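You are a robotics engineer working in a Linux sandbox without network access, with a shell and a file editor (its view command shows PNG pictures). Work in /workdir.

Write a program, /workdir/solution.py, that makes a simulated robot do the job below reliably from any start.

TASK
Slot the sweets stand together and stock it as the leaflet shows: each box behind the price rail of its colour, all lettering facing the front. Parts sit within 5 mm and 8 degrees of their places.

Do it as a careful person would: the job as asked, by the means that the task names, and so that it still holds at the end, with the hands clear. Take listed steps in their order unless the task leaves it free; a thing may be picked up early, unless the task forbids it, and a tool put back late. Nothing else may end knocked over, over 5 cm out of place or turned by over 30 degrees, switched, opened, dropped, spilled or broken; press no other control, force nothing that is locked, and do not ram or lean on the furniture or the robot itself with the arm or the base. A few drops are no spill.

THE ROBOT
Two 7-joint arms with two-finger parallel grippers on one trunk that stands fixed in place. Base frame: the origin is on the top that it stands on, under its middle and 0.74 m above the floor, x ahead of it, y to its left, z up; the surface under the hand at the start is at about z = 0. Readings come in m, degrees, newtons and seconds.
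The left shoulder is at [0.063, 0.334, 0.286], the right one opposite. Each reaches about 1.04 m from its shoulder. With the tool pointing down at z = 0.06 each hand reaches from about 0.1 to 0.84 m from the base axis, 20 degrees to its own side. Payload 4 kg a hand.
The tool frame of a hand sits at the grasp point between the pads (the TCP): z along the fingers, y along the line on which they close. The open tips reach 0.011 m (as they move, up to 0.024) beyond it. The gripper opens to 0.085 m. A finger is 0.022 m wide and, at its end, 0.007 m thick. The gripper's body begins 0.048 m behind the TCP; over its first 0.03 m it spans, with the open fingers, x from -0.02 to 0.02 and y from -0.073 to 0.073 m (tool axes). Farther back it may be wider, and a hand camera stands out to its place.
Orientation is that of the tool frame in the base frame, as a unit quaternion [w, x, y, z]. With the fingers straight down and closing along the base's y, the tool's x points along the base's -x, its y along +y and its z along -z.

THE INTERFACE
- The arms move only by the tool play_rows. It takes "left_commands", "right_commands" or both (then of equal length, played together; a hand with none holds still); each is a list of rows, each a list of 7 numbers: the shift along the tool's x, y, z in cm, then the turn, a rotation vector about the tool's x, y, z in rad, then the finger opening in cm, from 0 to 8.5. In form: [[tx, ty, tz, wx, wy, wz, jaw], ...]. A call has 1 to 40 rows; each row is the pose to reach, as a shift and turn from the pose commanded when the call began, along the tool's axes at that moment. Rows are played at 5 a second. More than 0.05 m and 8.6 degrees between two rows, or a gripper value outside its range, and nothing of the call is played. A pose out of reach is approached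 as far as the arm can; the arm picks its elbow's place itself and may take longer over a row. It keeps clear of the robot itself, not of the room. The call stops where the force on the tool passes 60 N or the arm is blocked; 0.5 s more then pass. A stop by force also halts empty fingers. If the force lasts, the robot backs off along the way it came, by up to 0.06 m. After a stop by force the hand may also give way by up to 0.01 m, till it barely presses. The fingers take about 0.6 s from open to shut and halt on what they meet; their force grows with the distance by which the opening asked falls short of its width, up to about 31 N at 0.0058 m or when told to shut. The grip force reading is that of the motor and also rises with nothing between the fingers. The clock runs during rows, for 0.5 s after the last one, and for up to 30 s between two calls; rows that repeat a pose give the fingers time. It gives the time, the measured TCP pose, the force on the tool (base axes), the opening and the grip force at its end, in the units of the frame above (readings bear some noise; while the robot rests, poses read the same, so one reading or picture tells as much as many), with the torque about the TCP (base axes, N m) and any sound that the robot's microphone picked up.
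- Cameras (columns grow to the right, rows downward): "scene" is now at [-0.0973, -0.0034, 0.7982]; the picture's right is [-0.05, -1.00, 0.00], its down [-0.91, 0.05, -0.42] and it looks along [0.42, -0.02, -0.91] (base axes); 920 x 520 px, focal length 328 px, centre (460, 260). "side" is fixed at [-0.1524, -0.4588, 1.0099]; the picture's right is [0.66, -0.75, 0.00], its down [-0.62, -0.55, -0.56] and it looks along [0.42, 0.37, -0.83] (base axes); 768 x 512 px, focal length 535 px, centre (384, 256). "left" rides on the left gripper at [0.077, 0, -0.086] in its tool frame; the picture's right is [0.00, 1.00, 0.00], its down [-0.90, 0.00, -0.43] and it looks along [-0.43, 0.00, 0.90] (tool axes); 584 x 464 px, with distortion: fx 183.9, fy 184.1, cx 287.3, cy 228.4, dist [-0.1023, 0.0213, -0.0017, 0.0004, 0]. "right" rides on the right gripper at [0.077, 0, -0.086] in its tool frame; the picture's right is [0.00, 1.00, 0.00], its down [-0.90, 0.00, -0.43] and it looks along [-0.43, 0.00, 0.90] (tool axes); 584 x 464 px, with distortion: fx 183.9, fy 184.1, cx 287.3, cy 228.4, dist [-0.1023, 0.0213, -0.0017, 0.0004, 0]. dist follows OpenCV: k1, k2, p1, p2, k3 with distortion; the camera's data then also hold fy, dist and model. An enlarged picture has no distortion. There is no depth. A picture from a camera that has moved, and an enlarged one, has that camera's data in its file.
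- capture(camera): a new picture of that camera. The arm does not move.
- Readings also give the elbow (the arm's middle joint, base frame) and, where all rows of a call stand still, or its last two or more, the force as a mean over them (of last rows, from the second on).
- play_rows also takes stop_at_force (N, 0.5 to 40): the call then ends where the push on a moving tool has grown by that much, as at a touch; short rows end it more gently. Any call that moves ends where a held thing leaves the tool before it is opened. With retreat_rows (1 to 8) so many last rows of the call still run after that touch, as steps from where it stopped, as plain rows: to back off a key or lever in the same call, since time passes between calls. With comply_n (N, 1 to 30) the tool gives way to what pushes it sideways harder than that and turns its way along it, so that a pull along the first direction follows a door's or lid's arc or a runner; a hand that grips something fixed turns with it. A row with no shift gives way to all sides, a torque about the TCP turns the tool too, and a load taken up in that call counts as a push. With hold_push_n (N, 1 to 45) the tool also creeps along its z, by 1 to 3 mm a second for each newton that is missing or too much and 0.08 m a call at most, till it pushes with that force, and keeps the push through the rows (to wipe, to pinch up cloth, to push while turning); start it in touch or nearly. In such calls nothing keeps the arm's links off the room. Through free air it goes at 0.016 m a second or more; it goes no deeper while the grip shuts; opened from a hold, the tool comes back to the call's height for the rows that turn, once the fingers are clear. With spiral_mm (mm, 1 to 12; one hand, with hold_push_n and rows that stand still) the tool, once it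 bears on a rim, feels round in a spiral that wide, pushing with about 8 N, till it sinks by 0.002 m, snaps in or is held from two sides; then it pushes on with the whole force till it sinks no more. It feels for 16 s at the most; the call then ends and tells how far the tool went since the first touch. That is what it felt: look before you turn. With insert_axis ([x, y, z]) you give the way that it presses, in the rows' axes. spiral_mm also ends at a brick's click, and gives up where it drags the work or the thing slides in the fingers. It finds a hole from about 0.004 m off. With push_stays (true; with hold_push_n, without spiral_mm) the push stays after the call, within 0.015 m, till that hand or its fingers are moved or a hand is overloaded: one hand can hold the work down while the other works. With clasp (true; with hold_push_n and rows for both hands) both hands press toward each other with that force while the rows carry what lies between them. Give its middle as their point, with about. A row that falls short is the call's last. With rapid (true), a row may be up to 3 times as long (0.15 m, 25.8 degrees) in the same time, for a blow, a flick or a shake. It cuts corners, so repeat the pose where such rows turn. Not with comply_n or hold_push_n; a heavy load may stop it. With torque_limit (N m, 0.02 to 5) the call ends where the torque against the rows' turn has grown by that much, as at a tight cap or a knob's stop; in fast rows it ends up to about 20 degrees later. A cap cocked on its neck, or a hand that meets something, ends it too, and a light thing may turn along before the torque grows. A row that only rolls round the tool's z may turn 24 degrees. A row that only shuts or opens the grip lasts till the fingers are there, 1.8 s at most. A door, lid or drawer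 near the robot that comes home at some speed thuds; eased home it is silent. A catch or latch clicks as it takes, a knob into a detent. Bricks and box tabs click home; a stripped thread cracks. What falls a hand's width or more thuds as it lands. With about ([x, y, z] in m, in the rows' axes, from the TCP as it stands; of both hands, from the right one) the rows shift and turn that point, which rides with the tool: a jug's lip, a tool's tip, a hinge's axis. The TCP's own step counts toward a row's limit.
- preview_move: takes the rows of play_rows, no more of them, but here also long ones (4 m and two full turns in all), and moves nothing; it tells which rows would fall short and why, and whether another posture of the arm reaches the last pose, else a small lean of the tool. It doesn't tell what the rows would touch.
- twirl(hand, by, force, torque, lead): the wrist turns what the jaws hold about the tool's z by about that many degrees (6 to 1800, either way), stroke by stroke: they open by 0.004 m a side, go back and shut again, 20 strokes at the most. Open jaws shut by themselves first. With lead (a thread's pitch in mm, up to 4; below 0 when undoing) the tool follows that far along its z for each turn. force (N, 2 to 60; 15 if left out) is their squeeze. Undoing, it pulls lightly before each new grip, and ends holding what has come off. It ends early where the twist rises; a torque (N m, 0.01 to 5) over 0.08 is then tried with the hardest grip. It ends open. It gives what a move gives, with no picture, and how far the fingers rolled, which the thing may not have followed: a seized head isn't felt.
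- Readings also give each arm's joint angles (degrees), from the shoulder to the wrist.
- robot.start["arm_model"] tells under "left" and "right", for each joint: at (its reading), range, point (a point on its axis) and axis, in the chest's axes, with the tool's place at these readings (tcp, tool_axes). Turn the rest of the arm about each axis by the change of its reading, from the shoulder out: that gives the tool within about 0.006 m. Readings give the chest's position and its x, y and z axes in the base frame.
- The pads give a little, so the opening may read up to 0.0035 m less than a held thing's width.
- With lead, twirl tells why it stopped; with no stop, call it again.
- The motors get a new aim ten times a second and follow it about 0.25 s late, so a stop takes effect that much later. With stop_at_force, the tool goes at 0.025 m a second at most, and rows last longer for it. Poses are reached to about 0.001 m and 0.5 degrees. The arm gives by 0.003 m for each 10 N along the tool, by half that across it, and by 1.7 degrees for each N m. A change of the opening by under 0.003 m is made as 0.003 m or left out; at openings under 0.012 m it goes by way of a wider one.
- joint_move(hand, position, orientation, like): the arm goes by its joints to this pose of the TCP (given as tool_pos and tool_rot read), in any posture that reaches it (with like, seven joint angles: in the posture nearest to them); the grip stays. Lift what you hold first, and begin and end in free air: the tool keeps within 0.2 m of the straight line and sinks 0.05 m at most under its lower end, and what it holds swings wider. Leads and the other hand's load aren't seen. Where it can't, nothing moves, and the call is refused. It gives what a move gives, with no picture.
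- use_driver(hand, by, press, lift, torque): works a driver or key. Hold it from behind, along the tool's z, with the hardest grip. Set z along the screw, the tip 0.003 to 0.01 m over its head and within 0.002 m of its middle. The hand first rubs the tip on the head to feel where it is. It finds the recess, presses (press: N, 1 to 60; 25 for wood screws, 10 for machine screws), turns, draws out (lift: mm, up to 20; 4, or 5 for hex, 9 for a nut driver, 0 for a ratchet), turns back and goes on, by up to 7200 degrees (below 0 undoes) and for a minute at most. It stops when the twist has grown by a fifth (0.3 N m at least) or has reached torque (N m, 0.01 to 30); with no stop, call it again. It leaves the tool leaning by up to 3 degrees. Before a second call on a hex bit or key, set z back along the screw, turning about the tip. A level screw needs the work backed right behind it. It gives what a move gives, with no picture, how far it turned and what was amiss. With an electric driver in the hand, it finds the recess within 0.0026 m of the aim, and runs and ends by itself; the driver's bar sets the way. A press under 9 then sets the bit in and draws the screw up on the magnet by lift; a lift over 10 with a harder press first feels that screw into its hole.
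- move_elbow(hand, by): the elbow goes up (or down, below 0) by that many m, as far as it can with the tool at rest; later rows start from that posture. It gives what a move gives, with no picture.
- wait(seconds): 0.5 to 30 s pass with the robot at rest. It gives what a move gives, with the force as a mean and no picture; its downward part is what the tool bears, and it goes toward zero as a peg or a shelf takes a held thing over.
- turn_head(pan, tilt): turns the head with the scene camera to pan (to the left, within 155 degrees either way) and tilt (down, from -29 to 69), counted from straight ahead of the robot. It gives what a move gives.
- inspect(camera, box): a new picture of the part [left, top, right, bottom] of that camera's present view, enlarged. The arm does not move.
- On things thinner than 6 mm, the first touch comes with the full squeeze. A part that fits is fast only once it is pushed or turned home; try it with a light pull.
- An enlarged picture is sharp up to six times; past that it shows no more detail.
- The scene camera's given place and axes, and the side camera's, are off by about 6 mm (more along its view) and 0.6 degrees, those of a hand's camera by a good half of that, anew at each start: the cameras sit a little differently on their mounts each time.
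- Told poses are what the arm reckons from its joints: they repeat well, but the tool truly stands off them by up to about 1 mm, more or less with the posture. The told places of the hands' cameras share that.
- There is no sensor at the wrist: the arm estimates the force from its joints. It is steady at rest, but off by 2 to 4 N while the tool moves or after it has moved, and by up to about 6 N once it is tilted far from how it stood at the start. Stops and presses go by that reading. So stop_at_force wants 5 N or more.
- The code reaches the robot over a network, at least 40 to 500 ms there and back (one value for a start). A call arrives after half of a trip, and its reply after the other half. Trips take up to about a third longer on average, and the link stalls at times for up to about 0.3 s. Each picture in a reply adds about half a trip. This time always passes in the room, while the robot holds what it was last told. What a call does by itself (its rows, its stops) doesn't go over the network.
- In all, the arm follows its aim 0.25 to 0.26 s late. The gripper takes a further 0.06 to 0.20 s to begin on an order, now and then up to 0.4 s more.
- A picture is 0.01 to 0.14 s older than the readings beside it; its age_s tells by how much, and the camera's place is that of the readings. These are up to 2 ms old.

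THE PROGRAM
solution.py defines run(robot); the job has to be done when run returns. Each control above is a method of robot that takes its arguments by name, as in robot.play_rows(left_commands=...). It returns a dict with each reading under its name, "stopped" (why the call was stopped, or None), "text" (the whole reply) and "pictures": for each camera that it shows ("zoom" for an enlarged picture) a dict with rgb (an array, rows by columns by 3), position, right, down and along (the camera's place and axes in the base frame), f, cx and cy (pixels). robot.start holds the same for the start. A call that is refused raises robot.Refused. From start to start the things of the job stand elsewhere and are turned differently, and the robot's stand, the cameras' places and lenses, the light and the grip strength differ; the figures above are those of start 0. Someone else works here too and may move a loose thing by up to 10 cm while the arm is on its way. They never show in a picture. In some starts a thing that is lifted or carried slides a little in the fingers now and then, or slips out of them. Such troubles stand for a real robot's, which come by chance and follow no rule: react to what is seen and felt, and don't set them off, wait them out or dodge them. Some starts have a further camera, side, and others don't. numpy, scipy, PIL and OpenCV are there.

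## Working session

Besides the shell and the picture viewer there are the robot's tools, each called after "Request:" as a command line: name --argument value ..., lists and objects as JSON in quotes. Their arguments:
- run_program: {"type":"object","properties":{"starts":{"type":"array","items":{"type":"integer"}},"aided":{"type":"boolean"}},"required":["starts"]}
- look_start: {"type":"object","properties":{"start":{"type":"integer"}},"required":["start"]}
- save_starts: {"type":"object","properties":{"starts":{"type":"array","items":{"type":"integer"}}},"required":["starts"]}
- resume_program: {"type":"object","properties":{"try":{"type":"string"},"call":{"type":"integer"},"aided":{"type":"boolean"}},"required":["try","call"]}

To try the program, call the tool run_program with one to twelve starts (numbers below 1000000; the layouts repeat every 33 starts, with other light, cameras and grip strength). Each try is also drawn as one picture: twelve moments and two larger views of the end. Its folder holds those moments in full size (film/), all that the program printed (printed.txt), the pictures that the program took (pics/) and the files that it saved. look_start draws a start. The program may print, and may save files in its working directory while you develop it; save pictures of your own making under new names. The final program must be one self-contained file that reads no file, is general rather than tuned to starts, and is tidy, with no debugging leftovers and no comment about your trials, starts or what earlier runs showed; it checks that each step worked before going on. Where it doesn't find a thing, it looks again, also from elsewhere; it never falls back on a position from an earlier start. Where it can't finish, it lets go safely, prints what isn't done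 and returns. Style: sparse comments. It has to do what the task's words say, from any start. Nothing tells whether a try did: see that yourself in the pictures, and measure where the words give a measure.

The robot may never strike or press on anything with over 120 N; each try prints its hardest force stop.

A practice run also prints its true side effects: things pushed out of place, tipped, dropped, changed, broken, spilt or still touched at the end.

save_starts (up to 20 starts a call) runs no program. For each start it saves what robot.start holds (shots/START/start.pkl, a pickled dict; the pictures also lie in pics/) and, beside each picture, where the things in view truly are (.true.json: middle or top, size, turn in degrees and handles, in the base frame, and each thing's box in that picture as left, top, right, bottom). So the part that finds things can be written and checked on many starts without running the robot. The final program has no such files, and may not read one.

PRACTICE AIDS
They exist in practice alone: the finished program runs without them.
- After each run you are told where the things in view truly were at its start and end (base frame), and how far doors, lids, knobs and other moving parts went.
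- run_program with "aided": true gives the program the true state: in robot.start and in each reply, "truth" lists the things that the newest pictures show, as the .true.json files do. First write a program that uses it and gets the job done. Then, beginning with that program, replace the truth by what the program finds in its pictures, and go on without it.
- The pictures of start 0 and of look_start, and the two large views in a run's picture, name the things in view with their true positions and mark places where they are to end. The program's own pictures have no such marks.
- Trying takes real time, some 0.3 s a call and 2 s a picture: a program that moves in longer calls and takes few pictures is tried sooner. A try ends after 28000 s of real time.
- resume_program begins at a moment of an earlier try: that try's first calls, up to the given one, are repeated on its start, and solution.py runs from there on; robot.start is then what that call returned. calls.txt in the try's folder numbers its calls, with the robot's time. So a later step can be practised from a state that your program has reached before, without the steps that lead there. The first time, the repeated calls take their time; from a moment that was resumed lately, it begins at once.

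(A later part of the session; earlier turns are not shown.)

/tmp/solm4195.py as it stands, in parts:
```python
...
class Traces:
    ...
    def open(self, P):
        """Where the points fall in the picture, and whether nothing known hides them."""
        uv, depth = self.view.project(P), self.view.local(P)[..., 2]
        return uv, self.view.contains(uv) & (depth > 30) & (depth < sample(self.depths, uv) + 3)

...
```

```bash
cd /workdir && sed -n 300,565p src/p6_job.py; cat src/p9_run.py
```

```text
    def hand_over(self, giver, seat):
        """Passes the part to the other hand, which takes it so that it can put it in the seat."""
        body, taker, part, ways = self.body, self.body.other(giver), giver.held, {}
        if part.kind == 'rail' and any(self.meet(giver, shift(z=60) @ turn(axis, 180)) for axis in (X, Y)):
            self.regard(giver)
        for _ in range(3):
            self.rest(taker)
            for _, grasp in self.receptions(giver, part, inv(giver.grip), giver.grasp, seat, ways):
                body.set_jaw(taker, grasp.openings[0])
                if (taker, grasp) not in self.banned and self.meet(giver, giver.grip @ grasp.G):
                    break
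            else:
                break
            note('  taking', np.round(grasp.G[:3, 3]), np.round(grasp.G[:3, 2], 2), np.round(grasp.G[:3, 0], 1), grasp.width)  #D
            expected = part.T @ grasp.G
            self.regard(giver)
            T = part.T @ grasp.G
            if max(apart(expected, T)) < 25 and hands_gap(part, inv(giver.grip), giver.grasp, grasp) > 3 \
                    and body.reaches(taker, T):
                self.seize(taker, part, grasp, -T[:3, 2])
                giver.held = None
                body.set_jaw(giver, giver.grasp.release)
                body.play(giver, [giver.aim @ shift(z=-h) for h in (6, 18, 38, HOVER, 90)])
                self.rest(giver)
                return taker
        raise Setback(f'the {part} cannot be passed to the {taker.name} hand')

    # ------------------------------------------------------------ measuring at the stand

    def witness(self, arm, P, top):
        """A second view of the points, from the head or else from the other hand."""
        scenery = self.scenery(arm.held).grown(-1)
        hands, arms = self.body.blockers()

        def worth(name):
            T = self.body.camera_pose(name)
            inside = unit(apply(inv(T), P))[:, 2] > .65
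            return np.mean(inside & ~Solid.join([hands, scenery]).hides(T[:3, 3], P) & ~spheres_hide(arms, T[:3, 3], P))
        view, mate = self.stand_view(top), self.body.other(arm).name
        views = [view] if self.anchor(view) else []
        if (not views or worth('scene') < .5 * worth(mate)) and worth(mate) > .15:
            view = self.body.look(mate, np.vstack([P, self.base.solid().corners()]))
            share, amount = self.register(view, (4, 4, 4, .3, .3, .4))
            note('  witness', mate, np.round((worth(mate), worth('scene'), share, amount), 2))  #D
            views += [view] * bool(share > .55 and amount > 30)
        return views

    def sight(self, arm, seat, part):
        """Measures the part, held or let go, together with the stand; gives the share of its outline that is found."""
        self.level()
        own = apply(part.T, part.shape.points)
        around = apply(seat.goal(), part.shape.solid.grown(14).corners())
        near = np.vstack([apply(s.part.T, s.part.shape.points) for s in seat.supports])
        view = self.body.look(arm.name, self.shown(arm.name, np.vstack([own, around, near])))
        hidden = near[~view.shows(near, Solid.of())]
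        subject = hidden if len(seat.supports) == 2 and arm.held and len(hidden) else own
        others = []
        for second in (part.kind != 'box', True):
            if second and not others:
                others = self.witness(arm, subject, own[:, 2].max() if part.kind == 'header' else 120)
            whole = Freedom(self.stand() + others, (2, 2, 1.5, .15, .15, .3), self.base.T)
            share = self.fit([view], self.steady(), whole, (4, 4, 2.5, .2, .2, .6), .7, (1.5, .8))[0]
            if share > .5 or others:
                break
        if share < .5 and not others:
            raise Setback('the stand is not where it was')
        views = [view] + others
        freedoms = [whole] + [Freedom([v], (3, 3, 3, .2, .2, .2)) for v in others]
        firm = [p for p in self.stand() if p.kind in ('base', 'side', 'shelf') and p is not part]
        for p in firm[1:]:
            freedoms.append(Freedom([p], np.add(PLAY[p.kind], (0, 0, .15, .05, .05, 0))))
            if p.kind == 'side' and len(seat.supports) == 2:
                self.fit(views, [p], freedoms[-1], (0, 0, 0, 4.5, 0, 0), .8, (1.5, .9, .5), ())
                freedoms[-1].v[:] = 0
        if arm.held:
            play = Freedom([part], (3, .4, 3, .2, 2.5, .2), arm.T @ shift(z=12))
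            self.fit(views, [part], play, (4, 1, 5, .4, 3, .4), .9, (1.5, .9, .5), (1.5, 1.))
            self.fit(views, [part], play, (14, 1, 24, .4, 14, .4), .7, (1.5, .9, .5), (1.5, 1.))
        else:
            play = Freedom([part], np.add(PLAY[part.kind], (.6, .6, .6, .6, .6, .3)))
            self.fit(views, [part], play, 2 * play.sigma + (0, 0, seat.depth, 2, 2, 0), .8, (1.5, .9, .5), (1.5, 1.))
        found = play.v.copy()  #D
        play.v *= .3
        for reaches in ((1.5, 1.), (.7, .5)):
            refine(self.outlines(views, firm + [part]), freedoms + [play], reaches)
        if arm.held:
            arm.grip = inv(arm.T) @ part.T
        note('  sight whole', whole.v, 'play', play.v + .7 * found, 'leans', np.array([p.seat.error(p.T)[3] for p in firm if p.kind == 'side']), 'spare %.1f' % seat.spare(), 'error', seat.error(part.T))  #D
        for v in views: keep('sight', v, firm + [part], (*agreement(self.outlines([v], [part])), *agreement(self.outlines([v], firm))), self)  #D
        return agreement(self.outlines(views, [part]))[0]

    # ------------------------------------------------------------ putting a part in its place

    def align(self, arm, target, point):
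        """Brings a point of the held part over its target by the arm's readings, coming from above each time."""
        for _ in range(3):
            off = apply(target, point) - apply(arm.held.T, point)
            note('    align', off)  #D
            if abs(off[1]) < .45 and abs(off[0]) < .8:
                return
            aim = pose(off * (.8, .8, 0)) @ arm.aim
            self.body.play(arm, [shift(z=h) @ aim for h in (2, 2, 1, 0)])

    def offer(self, arm, seat, lean, dither):
        """Lowers the part into its seat, one end ahead of the other; tells how high it has stayed."""
        body, part = self.body, arm.held
        goal = seat.nearest(part.T)
        axis, half = ENDS[part.kind]
        on_tabs, hand = len(seat.supports) == 2, inv(arm.grip)
        axis = axis * (np.sign(hand[:3, 0 if on_tabs else 3] @ axis) or 1)
        across = np.cross(Z, axis)
        slope = 0 if part.kind == 'box' else np.degrees(LEAD / 2 / half)

        def at(height, slide=0., tilt=0., aside=0.):
            end = pose(half * axis)
            return (goal @ pose(slide * axis + aside * across + height * Z) @ turn(Y, -lean)
                    @ end @ turn(across, tilt) @ inv(end))
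        first, second = (seat.spare() / 2, dither - seat.spare() / 2) if on_tabs else (-2., 1.) if slope else (0., 0.)
        entry = at(seat.depth + 3, first, slope)
        above = shift(z=max(0., (part.T - entry)[2, 3])) @ entry
        body.play(arm, body.line(arm.aim, above @ hand, 20) + body.line(above @ hand, shift(z=3) @ entry @ hand, 15)
                  + [shift(z=h) @ entry @ hand for h in (1.5, 0)])
        if on_tabs:
            self.align(arm, entry, half * axis)
        trim = pose((arm.aim - entry @ hand)[:3, 3] * (on_tabs, on_tabs, 0))
        heights = np.linspace(seat.depth + 2, seat.depth - LEAD / 2, 6 if on_tabs else 13)
        sway = (0 if on_tabs else 1.) * np.exp(.5j * np.pi * np.arange(len(heights)))
        sway[-1] = 0
        body.play(arm, [trim @ at(h, first + s.real * (not slope), slope, s.imag + dither * (not on_tabs)) @ hand
                        for h, s in zip(heights, sway)])
        lag = (arm.T - arm.aim)[2, 3]
        note('    entered', seat.error(part.T), 'lag %.1f' % lag, arm.force)  #D
        if lag > 2 and arm.force[2] > 5:
            return seat.depth
        way = [at(heights[-1] - k * .3, second, slope * (1 - k / 5)) for k in (0, 0, 1, 2, 3, 4, 5)]
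        way = (way if slope else []) + [at(h, 0) for h in np.arange(heights[-1] - 3, 0, -2.)] + [at(-.8)]
        if not body.play(arm, [trim @ T @ hand for T in way], stop_at_force=12) \
                and 2 < seat.error(part.T)[2] < seat.depth - 5:
            body.move(arm, trim @ at(-.8) @ hand, 1.5, stop_at_force=16)
        note('    pushed', seat.error(part.T), arm.force)  #D
        return seat.error(part.T)[2]

    def straighten(self, arm, seat, part, held_at):
        """Takes a leaning side between the fingers once more."""
        for _ in range(3):
            if abs(seat.error(part.T)[3]) < 1.2:
                return
            self.body.set_jaw(arm, 36)
            self.body.move(arm, shift(z=2) @ held_at, 5, stop_at_force=8)
            self.grip(arm, part, arm.grasp)
            arm.held, arm.grip = part, inv(held_at) @ seat.goal()
            self.let_go(arm)
            part.T = seat.goal()
            self.sight(arm, seat, part)

    def deliver(self, arm, seat):
        """Brings the held part over its seat and measures it there; gives the arm that then holds it and the lean."""
        part = arm.held
        for _ in range(4):
            way = self.way_to(arm, seat.goals(), 2.5) or self.way_to(arm, seat.goals(), .5)
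            if not way:
                arm = self.hand_over(arm, seat)
                continue
            hover = way.goal @ shift(-18 * (part.kind == 'shelf'), 0, HOVER) @ turn(Y, -way.lean) @ inv(arm.grip)
            self.go(arm, arm.kin.solve(hover, way.posture)[0][0])
            if self.sight(arm, seat, part) < .35:
                raise Setback(f'the {part} is not in the hand as it should be')
            goal = seat.nearest(way.goal)
            moved, turned = apart(goal, way.goal)
            gap = place_gap(self.room(arm), goal @ turn(Y, -way.lean) @ inv(arm.grip), arm.grasp)
            note('  deliver', np.round((moved, turned, gap, way.lean), 1))  #D
            if moved < 15 and turned < 5 and gap > 0:
                return arm, way.lean
        raise Setback(f'the {part} does not get to its place')

    def place(self, arm, seat):
        body, part = self.body, arm.held
        arm, lean = self.deliver(arm, seat)
        for dither in DITHER:
            high = self.offer(arm, seat, lean, dither)
            if high < 2.2:
                break
            body.move(arm, shift(z=seat.depth + 16 - seat.error(part.T)[2]) @ arm.aim, 8)
            self.sight(arm, seat, part)
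        else:
            raise Setback(f'the {seat.name} does not go in')
        # A rail goes in leaning where the header leaves the knuckles no room; a fingertip then sets it upright.
        held_at, knuckles = arm.aim, seat.goal() @ shift(z=105)
        self.let_go(arm, knuckles @ turn(Y, -3.4 * bool(lean)) @ inv(knuckles))
        part.T, part.seat = seat.nearest(part.T), seat
        share = self.sight(arm, seat, part)
        if part.kind == 'side':
            self.straighten(arm, seat, part, held_at)
        note('PLACED', seat.name, seat.error(part.T), round(share, 2))  #D
        if share < .3 or not seat.holds(part.T):
            raise Setback(f'the {seat.name} does not sit in its place')
        seat.part = part

    # ------------------------------------------------------------ the whole job

    def recover(self):
        """Frees the hands and finds out afresh how things stand."""
        body = self.body
        for arm in body.arms:
            if arm.held:
                self.put_away(arm)
            elif arm.grasp and arm.jaw < arm.grasp.width:
                body.set_jaw(arm, arm.grasp.release)
                body.move(arm, shift(z=raised(arm, self.room(arm, self.handled), arm.q)[:4][-1][0]) @ arm.aim, 25)
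        if self.handled:
            self.lose(self.handled)
            self.handled = None
        self.find_stand()
        for _ in range(3):
            for kind, colour in self.lacking():
                part = self.seek(kind, colour)
                for seat in self.seats:
                    if seat.ready() and seat.takes(part) and seat.holds(part.T):
                        part.seat, seat.part = seat, part
            self.audit()
            if not self.lacking():
                return

    def advance(self):
        plan = self.fetch()
        if plan.seat:
            self.place(plan.arm, plan.seat)
        else:
            self.set_down(plan.arm, plan.way)
        self.handled = None
        if plan.seat and plan.part.stray or not self.undone():
            self.audit()

    def undone(self):
        return [seat.name for seat in self.seats if not seat.part] if self.seats else ['whole stand']

    def work(self):
        """Fills seat after seat; gives up when many tries in a row bring it no further."""
        tries, fewest, trouble = 0, np.inf, None
        while tries < 10:
            try:
                if not self.seats:
                    self.survey()
                elif trouble or self.lacking():
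                    self.recover()
                elif self.undone():
                    self.advance()
                else:
                    return None
                trouble = None
            except FAULTS as fault:
                note('SETBACK', fault if isinstance(fault, Setback) else traceback.format_exc())  #D
                trouble = fault
            tries += bool(trouble) or .25
            if self.seats and len(self.undone()) < fewest:
                tries, fewest, self.banned = 0, len(self.undone()), set()
        return trouble

    def finish(self):
        for arm in self.body.arms:
            with suppress(*FAULTS):
                if arm.held:
                    self.put_away(arm)
        for arm in self.body.arms:
            with suppress(*FAULTS):
                self.rest(arm)
def run(robot):
    job = Job(robot)
    trouble = job.work()
    job.finish()
    if job.undone():
        print(f'Not done: {", ".join(job.undone())}.', f'Last trouble: {trouble}.' if trouble else '')
    else:
        print('The stand is assembled and stocked.')
```

```bash
cd /workdir && ls runs/018_start21 runs/018_start21/film; ls runs/018_start21/pics | grep -v json | sed -n '110,330p' | tr '\n' ' '; echo; wc -l runs/018_*/calls.txt; sed -n '370,440p' runs/018_start21/calls.txt | cut -c1-150
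```

```text
runs/018_start21:
calls.txt
film
film.png
pics
printed.txt
solution.py

runs/018_start21/film:
00_0s.png
01_58s.png
02_137s.png
03_218s.png
04_341s.png
05_540s.png
06_832s.png
07_1036s.png
08_1294s.png
09_1611s.png
10_1981s.png
11_2443s.png
297_zoom.png 299_zoom.png 301_zoom.png 303_zoom.png 307_zoom.png 318_zoom.png 319_zoom.png 321_zoom.png 323_zoom.png 326_zoom.png 328_zoom.png 330_zoom.png 332_zoom.png 336_zoom.png 347_zoom.png 348_zoom.png 360_zoom.png 366_zoom.png 369_zoom.png 374_zoom.png 386_zoom.png 393_zoom.png 397_zoom.png 405_zoom.png 411_zoom.png 416_zoom.png 424_zoom.png 430_zoom.png 436_zoom.png 445_zoom.png 451_zoom.png 456_zoom.png 465_zoom.png 471_zoom.png 475_zoom.png 487_zoom.png 488_zoom.png 490_zoom.png 492_zoom.png 494_zoom.png 496_zoom.png 499_zoom.png 501_zoom.png 514_zoom.png 515_zoom.png 517_zoom.png 519_zoom.png 521_zoom.png 523_zoom.png 525_zoom.png 527_zoom.png 530_zoom.png 532_zoom.png 534_zoom.png 536_zoom.png 538_zoom.png 540_zoom.png 542_zoom.png 544_zoom.png 547_zoom.png 549_zoom.png 551_zoom.png 553_zoom.png 555_zoom.png 557_zoom.png 559_zoom.png 562_zoom.png 564_zoom.png 566_zoom.png 568_zoom.png 570_zoom.png 572_zoom.png 575_zoom.png 577_zoom.png 579_zoom.png 582_zoom.png 584_zoom.png 586_zoom.png 589_zoom.png 591_zoom.png 593_zoom.png 595_zoom.png 597_zoom.png 599_zoom.png 601_zoom.png 603_zoom.png 605_zoom.png 607_zoom.png 609_zoom.png 611_zoom.png 614_zoom.png 616_zoom.png 618_zoom.png 620_zoom.png 622_zoom.png 624_zoom.png 626_zoom.png 629_zoom.png 636_zoom.png 637_zoom.png 643_zoom.png 644_zoom.png 647_zoom.png 651_zoom.png 657_zoom.png 663_zoom.png 666_zoom.png 668_zoom.png 670_zoom.png 672_zoom.png 674_zoom.png 675_zoom.png 677_zoom.png 679_zoom.png 682_zoom.png 684_zoom.png 686_zoom.png 688_zoom.png 692_zoom.png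 707_zoom.png 714_zoom.png 715_zoom.png 721_zoom.png 722_zoom.png 727_zoom.png 728_zoom.png 733_zoom.png 734_zoom.png 739_zoom.png 740_zoom.png 745_zoom.png 746_zoom.png 751_zoom.png 752_zoom.png 758_zoom.png 759_zoom.png 762_zoom.png 766_zoom.png 774_zoom.png 780_zoom.png 784_zoom.png 788_zoom.png 795_zoom.png 801_zoom.png 804_zoom.png 808_zoom.png 816_zoom.png 817_zoom.png 821_zoom.png 828_zoom.png 832_zoom.png 833_zoom.png 835_zoom.png 837_zoom.png 839_zoom.png 841_zoom.png 843_zoom.png 845_zoom.png 847_zoom.png 849_zoom.png 851_zoom.png 853_zoom.png 855_zoom.png 857_zoom.png 859_zoom.png 861_zoom.png 863_zoom.png 865_zoom.png 867_zoom.png 869_zoom.png 872_zoom.png 877_zoom.png 884_zoom.png 888_zoom.png 893_zoom.png 897_zoom.png 903_zoom.png 907_zoom.png 908_zoom.png 910_zoom.png 912_zoom.png 915_zoom.png 917_zoom.png 919_zoom.png 921_zoom.png 923_zoom.png 926_zoom.png 928_zoom.png 933_zoom.png 943_zoom.png 944_zoom.png 946_zoom.png 948_zoom.png 951_zoom.png 953_zoom.png 955_zoom.png 957_zoom.png 959_zoom.png 962_zoom.png 964_zoom.png 966_zoom.png 968_zoom.png 970_zoom.png 972_zoom.png 974_zoom.png 976_zoom.png 978_zoom.png 980_zoom.png 982_zoom.png 984_zoom.png 986_zoom.png 988_zoom.png 990_zoom.png 993_zoom.png 995_zoom.png 997_zoom.png 999_zoom.png 
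   425 runs/018_start20/calls.txt
  1056 runs/018_start21/calls.txt
   407 runs/018_start22/calls.txt
   428 runs/018_start23/calls.txt
   429 runs/018_start24/calls.txt
   436 runs/018_start25/calls.txt
   387 runs/018_start26/calls.txt
   401 runs/018_start27/calls.txt
   412 runs/018_start28/calls.txt
   441 runs/018_start29/calls.txt
   399 runs/018_start30/calls.txt
   411 runs/018_start31/calls.txt
  5632 total
370 750.5 s preview_move
371 751.4 s play_rows
372 754.2 s play_rows
373 755.8 s play_rows
374 757.7 s play_rows
375 759.0 s play_rows
376 765.0 s play_rows
377 765.2 s inspect
378 767.6 s play_rows
379 770.9 s play_rows
380 771.9 s play_rows
381 773.0 s play_rows
382 774.9 s play_rows
383 775.2 s inspect
384 777.1 s play_rows
385 779.9 s joint_move
386 782.6 s joint_move
387 783.8 s play_rows
388 787.7 s play_rows
389 788.0 s inspect
390 788.4 s preview_move
391 789.4 s play_rows
392 792.1 s play_rows
393 793.6 s play_rows
394 795.6 s play_rows
395 797.3 s play_rows
396 805.9 s joint_move
397 806.1 s inspect
398 808.5 s play_rows
399 811.8 s play_rows
400 812.8 s play_rows
401 813.9 s play_rows
402 815.9 s play_rows
403 816.1 s inspect
404 821.5 s joint_move
405 822.6 s play_rows
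406 825.3 s joint_move
407 828.0 s joint_move
408 828.2 s inspect
409 828.6 s preview_move
410 829.7 s play_rows
411 832.5 s play_rows
412 833.6 s play_rows
413 835.5 s play_rows
414 836.7 s play_rows
415 838.3 s play_rows
416 838.5 s inspect
417 840.9 s play_rows
418 844.2 s play_rows
419 845.1 s play_rows
420 846.3 s play_rows
421 848.2 s play_rows
422 848.5 s inspect
423 850.3 s play_rows
424 862.5 s joint_move
425 863.6 s play_rows
426 863.8 s inspect
427 864.2 s preview_move
428 865.1 s play_rows
429 867.9 s play_rows
430 869.0 s play_rows
431 870.9 s play_rows
432 880.3 s joint_move
433 881.4 s play_rows
434 882.5 s play_rows
435 885.1 s joint_move
436 887.7 s joint_move
437 887.9 s inspect
438 888.3 s inspect
439 891.7 s joint_move
440 891.9 s inspect
```

```bash
cd /workdir && cat src/p3_robot.py src/dev.py; cat mkdt.sh droptest.py replay.py
```

```text
# ---------------------------------------------------------------- the robot

class Setback(Exception):
    """A step went wrong, and may be tried anew."""


class Refusal(Setback):
    """The robot did not take an order."""


class Arm:
    def __init__(self, start, name):
        self.name, self.kin = name, Kinematics(start, name)
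        self.read(start)
        self.aim, self.jaw = self.T, min(85., self.width)
        self.held = self.grip = self.grasp = self.held_width = None

    def read(self, reply):
        w, x, y, z = reply[f'{self.name}_tool_rot']
        self.T = pose(1000 * np.array(reply[f'{self.name}_tool_pos']), Rotation.from_quat((x, y, z, w)).as_matrix())
        self.q = np.array(reply[f'{self.name}_joint angles'])
        self.width = 1000 * reply[f'{self.name}_grip_width']
        self.force = np.array(reply[f'{self.name}_ft_force'])

    def hand(self):
        return hand_solid(self.width).at(self.T)

    def rest(self, lean=25):
        """A posture that keeps the arm up and out of the way."""
        return np.array([0, -lean, 0, 45 + lean, 0, 105, 90 * np.sign(self.q[6] or 1)])


class Body:
    def __init__(self, robot):
        self.robot = robot
        start = robot.start
        self.arms = [Arm(start, name) for name in HANDS]
        self.cameras = {name: Camera(start['pictures'][name]) for name in ('scene', *HANDS)}
        self.head = told_pose(start['pictures']['scene'])
        self.mounts = {a.name: inv(a.T) @ told_pose(start['pictures'][a.name]) for a in self.arms}

    def other(self, arm):
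        return self.arms[arm is self.arms[0]]

    def call(self, name, **arguments):
        try:
            reply = getattr(self.robot, name)(**arguments)
        except self.robot.Refused as refusal:
            raise Refusal(f'{name} was refused: {refusal}')
        if 'left_tool_pos' in reply:
            for arm in self.arms:
                arm.read(reply)
                if arm.held:
                    arm.held.T = arm.T @ arm.grip
        return reply

    def rows(self, arm, poses, jaw):
        steps = [untwist(inv(arm.aim) @ T) for T in poses]
        return {f'{arm.name}_commands': [[*map(float, v[:3] / 10), *map(float, np.radians(v[3:])), float(jaw) / 10]
                                         for v in steps]}

    def line(self, A, B, step):
        v = untwist(inv(A) @ B)
        tilt = norm(v[3:5])
        n = int(np.ceil(max(1, norm(v[:3]) / step, norm(v[3:]) / (20 if tilt < .01 and norm(v[:3]) < .01 else 8))))
        return list(A @ twist(np.outer(np.arange(1, n + 1) / n, v)))

    def play(self, arm, poses, jaw=None, **options):
        """Moves through the poses; tells whether it got to the last."""
        jaw = arm.jaw if jaw is None else jaw
        for i in range(0, len(poses), 40):
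            batch, before = poses[i:i + 40], arm.aim
            reply = self.call('play_rows', **self.rows(arm, batch, jaw), **options)
            arm.aim, arm.jaw = batch[-1], jaw
            short = reply['stopped'] or apart(arm.T, arm.aim)[0] > 8
            if short:
                path = [T for A, B in zip([before] + batch, batch) for T in self.line(A, B, .3)]
                arm.aim = min(path, key=lambda T: sum(apart(T, arm.T)))
            off, turned = apart(arm.T, arm.aim)
            if (off > 1.8 or turned > 1) and norm(arm.force) < 8:
                note('    resync', untwist(inv(arm.aim) @ arm.T))  #D
                arm.aim = arm.T
            self.check_hold(arm)
            if short:
                return False
        return True

    def check_hold(self, arm):
        if arm.held and arm.width < arm.held_width - 1.8:
            part, arm.held = arm.held, None
            raise Setback(f'the {part} slipped out of the {arm.name} hand')

    def move(self, arm, T, step=40., **options):
        return self.play(arm, self.line(arm.aim, T, step), **options)

    def reaches(self, arm, T):
        reply = self.call('preview_move', **self.rows(arm, self.line(arm.aim, T, 30), arm.jaw))
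        return not reply.get(f'{arm.name} hand would fall short')

    def set_jaw(self, arm, jaw):
        self.play(arm, [arm.aim], jaw=jaw)

    def swing(self, arm, q):
        T = arm.kin.forward(q)[0][0]
        x, y, z, w = Rotation.from_matrix(T[:3, :3]).as_quat()
        reply = self.call('joint_move', hand=arm.name, position=[float(v) / 1000 for v in T[:3, 3]],
                          orientation=[float(v) for v in (w, x, y, z)], like=[float(v) for v in q])
        arrived = not reply['stopped'] and apart(arm.T, T)[0] < 8
        arm.aim = T if arrived else arm.T
        self.check_hold(arm)
        if not arrived:
            raise Setback(f'the {arm.name} arm was stopped on its way')

    def face_table(self):
        self.call('turn_head', pan=0, tilt=66)
        self.head = told_pose(self.call('capture', camera='scene')['pictures']['scene'])

    def blockers(self):
        return (Solid.join([MAST_PLATE] + [arm.hand() for arm in self.arms]),
                np.vstack([MAST[:-4]] + [arm.kin.spheres(arm.q)[0] for arm in self.arms]))

    def camera_pose(self, name):
        return self.head if name == 'scene' else self.arms[HANDS.index(name)].T @ self.mounts[name]

    def look(self, name, P):
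        """An enlarged picture of the points P."""
        camera = self.cameras[name]
        box = camera.frame(apply(inv(self.camera_pose(name) @ camera.offset), P))
        picture = self.call('inspect', camera=name, box=box)['pictures']['zoom']
        if name in HANDS:
            arm = self.arms[HANDS.index(name)]
            arm.T = pose(arm.T[:3, 3], (told_pose(picture) @ inv(self.mounts[name]))[:3, :3])
            if arm.held:
                arm.held.T = arm.T @ arm.grip
        return View(picture, camera, *self.blockers())
import pickle, time, traceback, sys, base64, zlib, io
np.set_printoptions(suppress=True, precision=2, linewidth=220)
_LOG = open('log.txt', 'w'); _N = [0, 0, 0.]; _T0 = time.time()
def note(*a):
    print('[%d %.0fs %.0fs]' % (_N[0], _N[2], time.time() - _T0), *a, file=_LOG, flush=True)
def keep(tag, view, parts, info=None, job=None):
    im = np.clip(view.rgb[..., ::-1] * 105, 0, 255).astype(np.uint8)
    for p in parts:
        o = Outline(view, p, job.scenery(p) if job else Solid.of())
        if not len(o.points): continue
        off, clear = o.match(1.); near = (abs(off) < max(1., .7 * view.scale(p.centre()))) & (clear > .25)
        for uv, k in zip(view.project(o.world()), near):
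            cv2.circle(im, tuple(np.int32(uv * 16)), 16, (255, 255, 0) if k else (255, 0, 255), -1, cv2.LINE_AA, 4)
    _N[1] += 1
    cv2.imwrite('k%03d_%03d_%s.jpg' % (_N[1], _N[0], tag.replace(' ', '_')), im)
    if isinstance(info, list) and info and isinstance(info[0], tuple) and isinstance(info[0][0], Part): info = [np.round(r[1:], 2) for r in info]
    note('keep', _N[1], tag, np.round(info, 2) if isinstance(info, tuple) else info)
class _Rec:
    def __init__(s, robot):
        s.r = robot; s.start = robot.start; s.Refused = robot.Refused; s.f = open('replies.pkl', 'wb'); s.dump('start', {}, s.start)
    def dump(s, name, k, r):
        r = dict(r)
        if 'pictures' in r: r['pictures'] = {c: {a: b for a, b in p.items() if a != 'rgb'} for c, p in r['pictures'].items()}
        pickle.dump((name, k, r), s.f); s.f.flush()
    def __getattr__(s, name):
        def f(**k):
            try: r = getattr(s.r, name)(**k)
            except s.Refused as e:
                note('REFUSED', name, e); s.dump(name, k, {'refused': str(e)}); raise
            _N[0] += 1; _N[2] = r.get('t', _N[2]); s.dump(name, k, r)
            if r.get('stopped'): note('  stop:', name, r['stopped'][:150])
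            t = r.get('text', '')
            if 'sound' in t or 'heard' in t: note('  text:', [l for l in t.splitlines() if 'sound' in l or 'heard' in l])
            return r
        return f
_run = run
def run(robot):
    try: _run(_Rec(robot))
    except BaseException:
        note(traceback.format_exc()); print(traceback.format_exc()[-600:])
    note('end'); print('sim %.0f s, real %.0f s, cpu %.0f' % (_N[2], time.time() - _T0, time.process_time()))
#!/bin/bash
# mkdt.sh RUN SEED SPAN CHOICES
cat droptest.py > /tmp/dt.py
echo "SEED, SPAN, CHOICES = $2, $3, $4" >> /tmp/dt.py
cat >> /tmp/dt.py <<'PY'
_recover = Job.recover
def _capped(self):
    if _N[2] > 2300 or time.process_time() > 1100: raise RuntimeError('cap')
    return _recover(self)
Job.recover = _capped
PY
python3 build.py dev /tmp/dt.py; cp solution.py old/sol$1.py; rm -rf old/src$1; cp -r src old/src$1


_start = Job.deliver
_rng, _done = [None], set()
def _deliver(self, arm, seat):
    i = self.seats.index(seat)
    if _rng[0] is None:
        _rng[0] = np.random.default_rng(int(abs(self.body.robot.start['right_tool_pos'][0]) * 1e4) + SEED)
        _rng.append([int(_rng[0].choice(c)) for c in CHOICES])
    rng = _rng[0]
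    if i in _rng[1] and i not in _done:
        _done.add(i)
        way = best_place(arm, self.room(arm), seat.goals(), arm.grasp, inv(arm.grip), [(0, arm.q)], .5)
        f = float(np.clip(rng.uniform(*SPAN), 0, 1))
        if way and f > 0:
            rise, postures, sink = route(arm, self.room(arm), way.posture)
            a = arm.kin.solve(shift(z=rise) @ arm.T, arm.q)[0][0]
            Q = np.vstack([np.linspace(arm.q, a, 1 + int(rise / 25))] + [np.linspace(p, q, 2 + int(abs(p - q).max() / 4)) for p, q in zip([a] + postures, postures)])
            self.go(arm, Q[int(f * (len(Q) - 1))])
        note('TEST drop', arm.held, round(f, 2), np.round(arm.held.centre()))
        jaw = arm.jaw
        self.body.play(arm, [shift(*(rng.normal(size=2) * 8), 5) @ arm.aim], jaw=arm.width + 5)
        self.body.set_jaw(arm, jaw)
    return _start(self, arm, seat)
Job.deliver = _deliver
"""python3 replay.py runs/NNN_startS [maxcall]: runs the present code against the recorded replies, in out/"""
import sys,os,pickle,glob,cv2,shutil,types
sys.path.insert(0,'/workdir')
import build
class Diverged(BaseException): pass
def records(d):
    f=open(d+'/replies.pkl','rb'); out=[]
    while True:
        try: out.append(pickle.load(f))
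        except EOFError: break
    pics=sorted(p for p in glob.glob(d+'/pics/*.png'))
    for name,k,r in out:
        for c,p in r.get('pictures',{}).items():
            m=[x for x in pics if x.endswith('_'+c+'.png')]
            if m: p['file']=m[0]; pics.remove(m[0])
    return out
def load(r):
    r=dict(r)
    if 'pictures' in r: r['pictures']={c:dict(p,rgb=cv2.imread(p['file'])[...,::-1].copy()) for c,p in r['pictures'].items() if 'file' in p}
    return r
class Replay:
    class Refused(Exception): pass
    def __init__(s,d,limit=1e9):
        s.rec=records(os.path.abspath(d)); s.start=load(s.rec[0][2]); s.i=0; s.limit=limit
    def __getattr__(s,name):
        def f(**k):
            s.i+=1
            # moves that the new code leaves out or adds are passed over
            while name in('inspect','capture') and s.i<len(s.rec) and s.rec[s.i][0] not in('inspect','capture') and LOOSE: s.i+=1
            if s.i>=len(s.rec) or s.i>s.limit: raise Diverged('end of record')
            if s.rec[s.i][0]!=name: raise Diverged(f'{s.i}: {name} but recorded {s.rec[s.i][0]}')
            r=s.rec[s.i][2]
            if 'refused' in r: raise s.Refused(r['refused'])
            return load(r)
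        return f
LOOSE=False
def module(dev=True):
    m=types.ModuleType('solm'); src=build.source()+'\n\n'+(open('/workdir/src/dev.py').read() if dev else 'def note(*a): pass\ndef keep(*a,**k): pass\n')
    fn='/tmp/solm%d.py'%os.getpid(); open(fn,'w').write(src); sys.modules['solm']=m; exec(compile(src,fn,'exec'),m.__dict__); return m
def fresh():
    shutil.rmtree('/workdir/out',ignore_errors=True); os.makedirs('/workdir/out'); os.chdir('/workdir/out')
def views(m,d):
    """all enlarged pictures of a run as (call, camera name, View), and the Body"""
    R=Replay(d); body=m.Body(R); out=[]; n=0
    for name,k,r in R.rec[1:]:
        if 'refused' in r: continue
        n+=1
        if 'left_tool_pos' in r:
            for a in body.arms: a.read(r)
        if name=='inspect': out.append((n,k['camera'],m.View(load(r)['pictures']['zoom'],body.cameras[k['camera']],*body.blockers())))
    return out,body
if __name__=='__main__':
    R=Replay(sys.argv[1],int(sys.argv[2]) if len(sys.argv)>2 else 1e9); fresh(); m=module(); m.run(R)
```

```bash
cd /workdir && cat mont.py; P=runs/018_start21/pics; sed -n '440,530p' runs/018_start21/calls.txt | awk '{printf "%s:%s:%s ", $1,$2,$4}'; python3 mont.py 5 .4 $P/{436,445,451,456,465,471,475,487,488,490,492,494,496,499,501}_zoom.png
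```

```text
import cv2,sys,numpy as np
def mont(files,out,cols=2,scale=1.0,label=True):
    ims=[cv2.imread(f) if isinstance(f,str) else f for f in files]
    h=max(i.shape[0] for i in ims);w=max(i.shape[1] for i in ims)
    L=[]
    for f,i in zip(files,ims):
        c=np.zeros((h,w,3),np.uint8);c[:i.shape[0],:i.shape[1]]=i
        if scale!=1:c=cv2.resize(c,None,fx=scale,fy=scale,interpolation=cv2.INTER_AREA if scale<1 else cv2.INTER_CUBIC)
        if label and isinstance(f,str):cv2.putText(c,f.split('/')[-1][:-4],(3,14),0,.5,(255,0,255),1)
        L.append(c)
    while len(L)%cols:L.append(np.zeros_like(L[0]))
    cv2.imwrite(out,np.vstack([np.hstack(L[i:i+cols]) for i in range(0,len(L),cols)]))
if __name__=='__main__':
    mont(sys.argv[3:],'m.png',int(sys.argv[1]),float(sys.argv[2]))
440:891.9:inspect 441:898.5:joint_move 442:898.8:inspect 443:919.4:joint_move 444:919.6:inspect 445:924.5:joint_move 446:924.8:inspect 447:932.8:joint_move 448:933.0:inspect 449:940.0:joint_move 450:940.2:inspect 451:959.5:play_rows 452:962.3:joint_move 453:965.6:joint_move 454:966.7:play_rows 455:968.5:play_rows 456:971.4:play_rows 457:973.7:play_rows 458:975.2:play_rows 459:976.2:play_rows 460:979.1:joint_move 461:981.9:joint_move 462:982.1:inspect 463:982.8:inspect 464:986.7:joint_move 465:986.9:inspect 466:993.5:joint_move 467:993.7:inspect 468:1017.5:joint_move 469:1017.7:inspect 470:1022.8:joint_move 471:1023.0:inspect 472:1026.8:joint_move 473:1027.1:inspect 474:1031.8:joint_move 475:1032.0:inspect 476:1035.8:joint_move 477:1036.0:inspect 478:1040.7:joint_move 479:1040.9:inspect 480:1044.4:joint_move 481:1044.7:inspect 482:1049.9:joint_move 483:1050.1:inspect 484:1053.5:joint_move 485:1053.8:inspect 486:1058.2:play_rows 487:1058.5:inspect 488:1084.5:play_rows 489:1084.8:inspect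 490:1089.0:joint_move 491:1089.3:inspect 492:1092.5:play_rows 493:1092.7:inspect 494:1098.1:joint_move 495:1098.3:inspect 496:1101.6:joint_move 497:1101.9:inspect 498:1107.2:joint_move 499:1107.4:inspect 500:1126.9:joint_move 501:1127.2:inspect 502:1131.4:joint_move 503:1131.7:inspect 504:1138.1:joint_move 505:1138.3:inspect 506:1165.7:joint_move 507:1165.9:inspect 508:1169.2:joint_move 509:1169.5:inspect 510:1174.7:joint_move 511:1175.0:inspect 512:1199.8:joint_move 513:1200.0:inspect 514:1204.2:joint_move 515:1204.5:inspect 516:1207.4:play_rows 517:1207.7:inspect 518:1228.7:joint_move 519:1228.9:inspect 520:1234.3:joint_move 521:1234.5:inspect 522:1240.3:joint_move 523:1240.6:inspect 524:1254.2:joint_move 525:1258.0:play_rows 526:1258.2:inspect 527:1262.2:play_rows 528:1262.4:inspect 529:1270.5:joint_move 530:1270.8:inspect 
```

View /workdir/m.png

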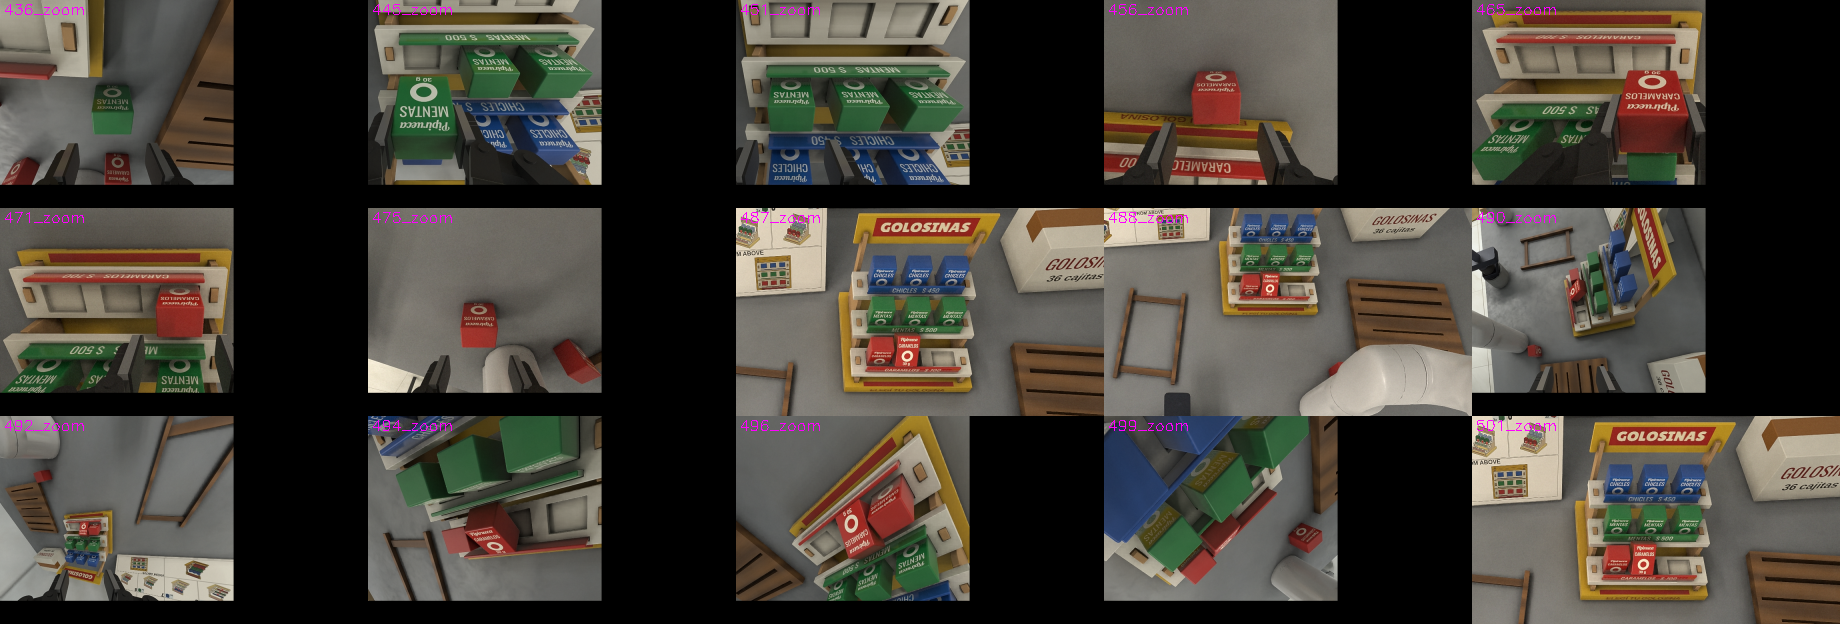

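```bash
cd /workdir && P=runs/018_start21/pics; python3 - <<'E'
import glob,json
L=[l.split() for l in open('runs/018_start21/calls.txt')]
ins=[l for l in L if l[3] in('inspect',)]
pics=sorted(glob.glob('runs/018_start21/pics/*_zoom.png'),key=lambda p:int(p.split('/')[-1].split('_')[0]))
print(len(ins),len(pics))
for l,p in zip(ins,pics):
    n=int(p.split('/')[-1].split('_')[0])
    if 470<n<720:
        print(l[0],l[1],n,end=' | ')
E
sed -n '530,700p' runs/018_start21/calls.txt | awk '{printf "%s:%s:%s ", $1,$2,substr($4,1,4)}'; python3 mont.py 5 .45 $P/{514,515,517,519,521,523,525,527,530,532,534,536,538,540,542}_zoom.png
```

```text
321 321
422 848.5 471 | 426 863.8 475 | 437 887.9 487 | 438 888.3 488 | 440 891.9 490 | 442 898.8 492 | 444 919.6 494 | 446 924.8 496 | 448 933.0 499 | 450 940.2 501 | 462 982.1 514 | 463 982.8 515 | 465 986.9 517 | 467 993.7 519 | 469 1017.7 521 | 471 1023.0 523 | 473 1027.1 525 | 475 1032.0 527 | 477 1036.0 530 | 479 1040.9 532 | 481 1044.7 534 | 483 1050.1 536 | 485 1053.8 538 | 487 1058.5 540 | 489 1084.8 542 | 491 1089.3 544 | 493 1092.7 547 | 495 1098.3 549 | 497 1101.9 551 | 499 1107.4 553 | 501 1127.2 555 | 503 1131.7 557 | 505 1138.3 559 | 507 1165.9 562 | 509 1169.5 564 | 511 1175.0 566 | 513 1200.0 568 | 515 1204.5 570 | 517 1207.7 572 | 519 1228.9 575 | 521 1234.5 577 | 523 1240.6 579 | 526 1258.2 582 | 528 1262.4 584 | 530 1270.8 586 | 532 1294.5 589 | 534 1300.6 591 | 536 1306.6 593 | 538 1310.9 595 | 540 1314.6 597 | 542 1319.0 599 | 544 1323.2 601 | 546 1327.7 603 | 548 1332.7 605 | 550 1338.6 607 | 552 1342.1 609 | 554 1347.7 611 | 556 1369.8 614 | 558 1374.3 616 | 560 1377.7 618 | 562 1400.9 620 | 564 1405.6 622 | 566 1411.2 624 | 568 1415.5 626 | 571 1420.3 629 | 578 1429.1 636 | 579 1429.5 637 | 585 1440.8 643 | 586 1441.1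 644 | 588 1444.9 647 | 592 1452.4 651 | 598 1460.0 657 | 604 1469.9 663 | 607 1475.6 666 | 609 1479.1 668 | 611 1484.0 670 | 613 1487.7 672 | 615 1492.2 674 | 616 1492.6 675 | 618 1496.3 677 | 620 1503.1 679 | 622 1527.2 682 | 624 1532.4 684 | 626 1537.8 686 | 628 1552.0 688 | 632 1566.2 692 | 647 1593.7 707 | 654 1602.9 714 | 655 1603.3 715 | 530:1270.8:insp 531:1294.3:join 532:1294.5:insp 533:1300.3:join 534:1300.6:insp 535:1306.4:join 536:1306.6:insp 537:1310.7:join 538:1310.9:insp 539:1314.4:join 540:1314.6:insp 541:1318.8:join 542:1319.0:insp 543:1322.9:join 544:1323.2:insp 545:1327.4:join 546:1327.7:insp 547:1332.5:join 548:1332.7:insp 549:1338.3:join 550:1338.6:insp 551:1341.9:join 552:1342.1:insp 553:1347.4:join 554:1347.7:insp 555:1369.6:join 556:1369.8:insp 557:1374.0:join 558:1374.3:insp 559:1377.5:play 560:1377.7:insp 561:1400.7:join 562:1400.9:insp 563:1405.4:play 564:1405.6:insp 565:1411.0:play 566:1411.2:insp 567:1415.2:play 568:1415.5:insp 569:1417.6:play 570:1419.9:play 571:1420.3:insp 572:1420.8:prev 573:1421.7:play 574:1424.4:play 575:1425.8:play 576:1427.7:play 577:1428.9:play 578:1429.1:insp 579:1429.5:insp 580:1432.2:play 581:1434.1:play 582:1437.5:play 583:1438.6:play 584:1440.5:play 585:1440.8:insp 586:1441.1:insp 587:1444.7:join 588:1444.9:insp 589:1446.9:play 590:1451.0:join 591:1452.2:play 592:1452.4:insp 593:1452.8:prev 594:1453.8:play 595:1456.5:play 596:1457.8:play 597:1459.8:play 598:1460.0:insp 599:1462.3:play 600:1465.7:play 601:1466.6:play 602:1467.7:play 603:1469.7:play 604:1469.9:insp 605:1471.3:play 606:1475.4:join 607:1475.6:insp 608:1478.9:join 609:1479.1:insp 610:1483.8:join 611:1484.0:insp 612:1487.5:join 613:1487.7:insp 614:1492.0:join 615:1492.2:insp 616:1492.6:insp 617:1496.0:join 618:1496.3:insp 619:1502.9:join 620:1503.1:insp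 621:1527.0:join 622:1527.2:insp 623:1532.2:join 624:1532.4:insp 625:1537.4:join 626:1537.8:insp 627:1551.7:join 628:1552.0:insp 629:1553.5:play 630:1559.8:join 631:1566.0:join 632:1566.2:insp 633:1566.7:prev 634:1567.6:play 635:1570.4:play 636:1571.6:play 637:1573.5:play 638:1574.8:play 639:1577.5:play 640:1578.6:play 641:1579.8:play 642:1582.2:play 643:1583.3:play 644:1585.3:play 645:1588.7:play 646:1593.5:join 647:1593.7:insp 648:1594.1:prev 649:1595.1:play 650:1597.8:play 651:1599.2:play 652:1601.1:play 653:1602.7:play 654:1602.9:insp 655:1603.3:insp 656:1607.3:play 657:1610.7:play 658:1613.2:play 659:1614.5:play 660:1614.8:insp 661:1615.1:insp 662:1617.2:play 663:1620.6:play 664:1623.1:play 665:1624.5:play 666:1624.7:insp 667:1625.1:insp 668:1627.3:play 669:1630.6:play 670:1633.1:play 671:1634.5:play 672:1634.7:insp 673:1635.1:insp 674:1637.2:play 675:1640.5:play 676:1643.0:play 677:1644.4:play 678:1644.7:insp 679:1645.0:insp 680:1647.2:play 681:1650.5:play 682:1653.0:play 683:1654.4:play 684:1654.6:insp 685:1655.0:insp 686:1657.0:play 687:1660.3:play 688:1662.9:play 689:1664.2:play 690:1664.5:insp 691:1664.8:insp 692:1666.9:play 693:1670.2:play 694:1672.8:play 695:1674.3:play 696:1676.4:play 697:1676.6:insp 698:1677.0:insp 699:1678.7:play 700:1684.0:play 
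```

View /workdir/m.png

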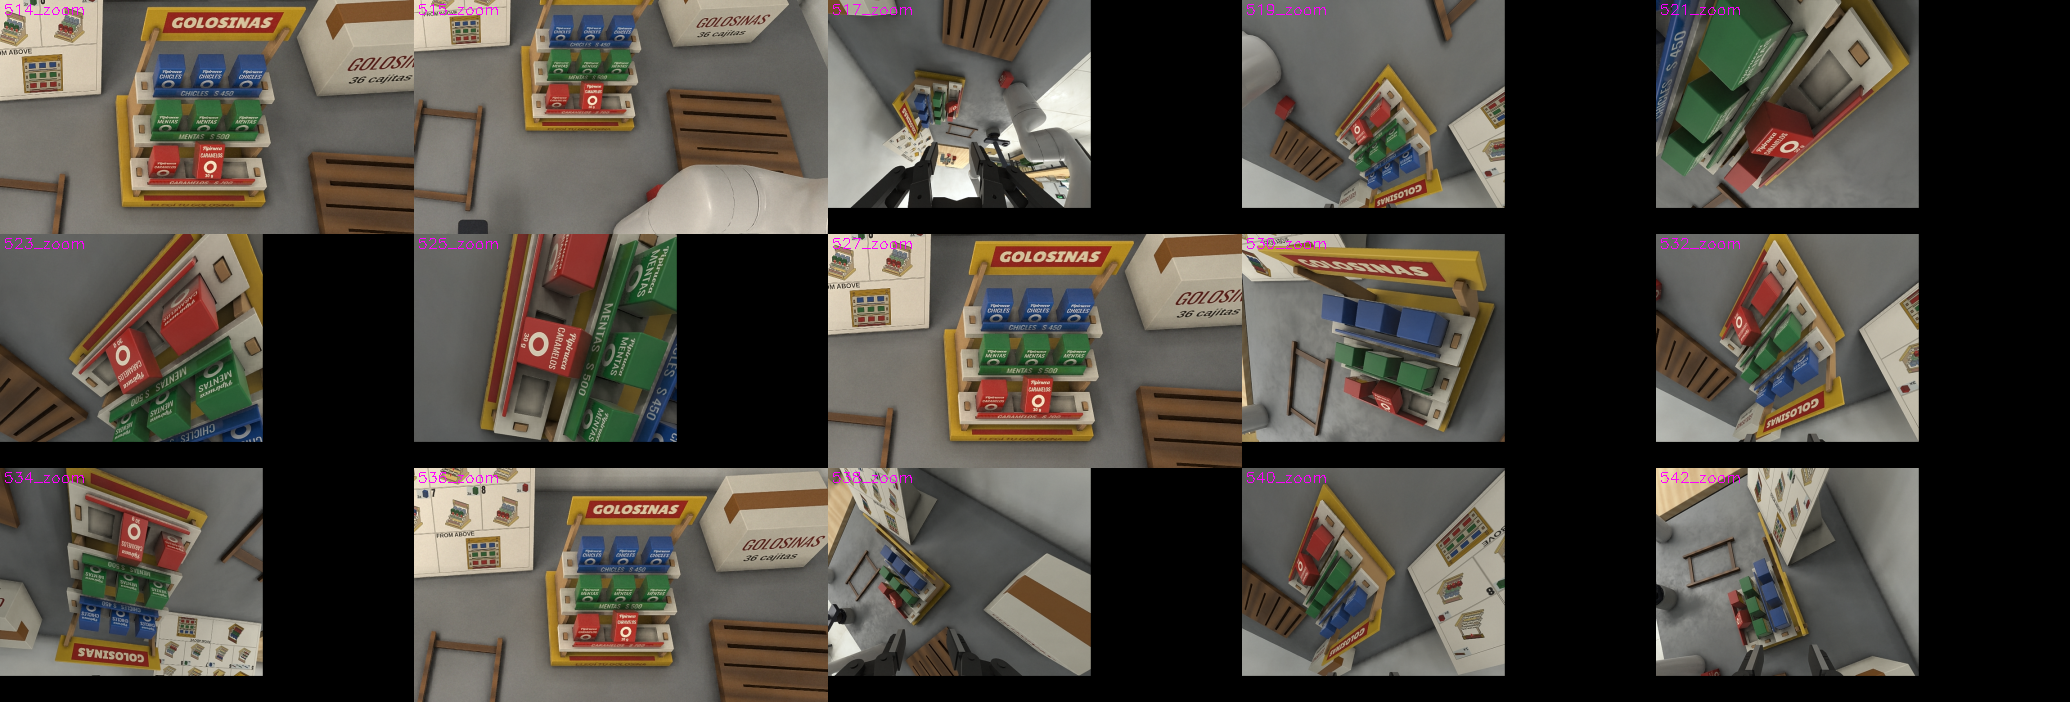

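```bash
cd /workdir && P=runs/018_start21/pics; python3 mont.py 2 1 $P/{501,514,494,521}_zoom.png
```

```text
(no output)
```

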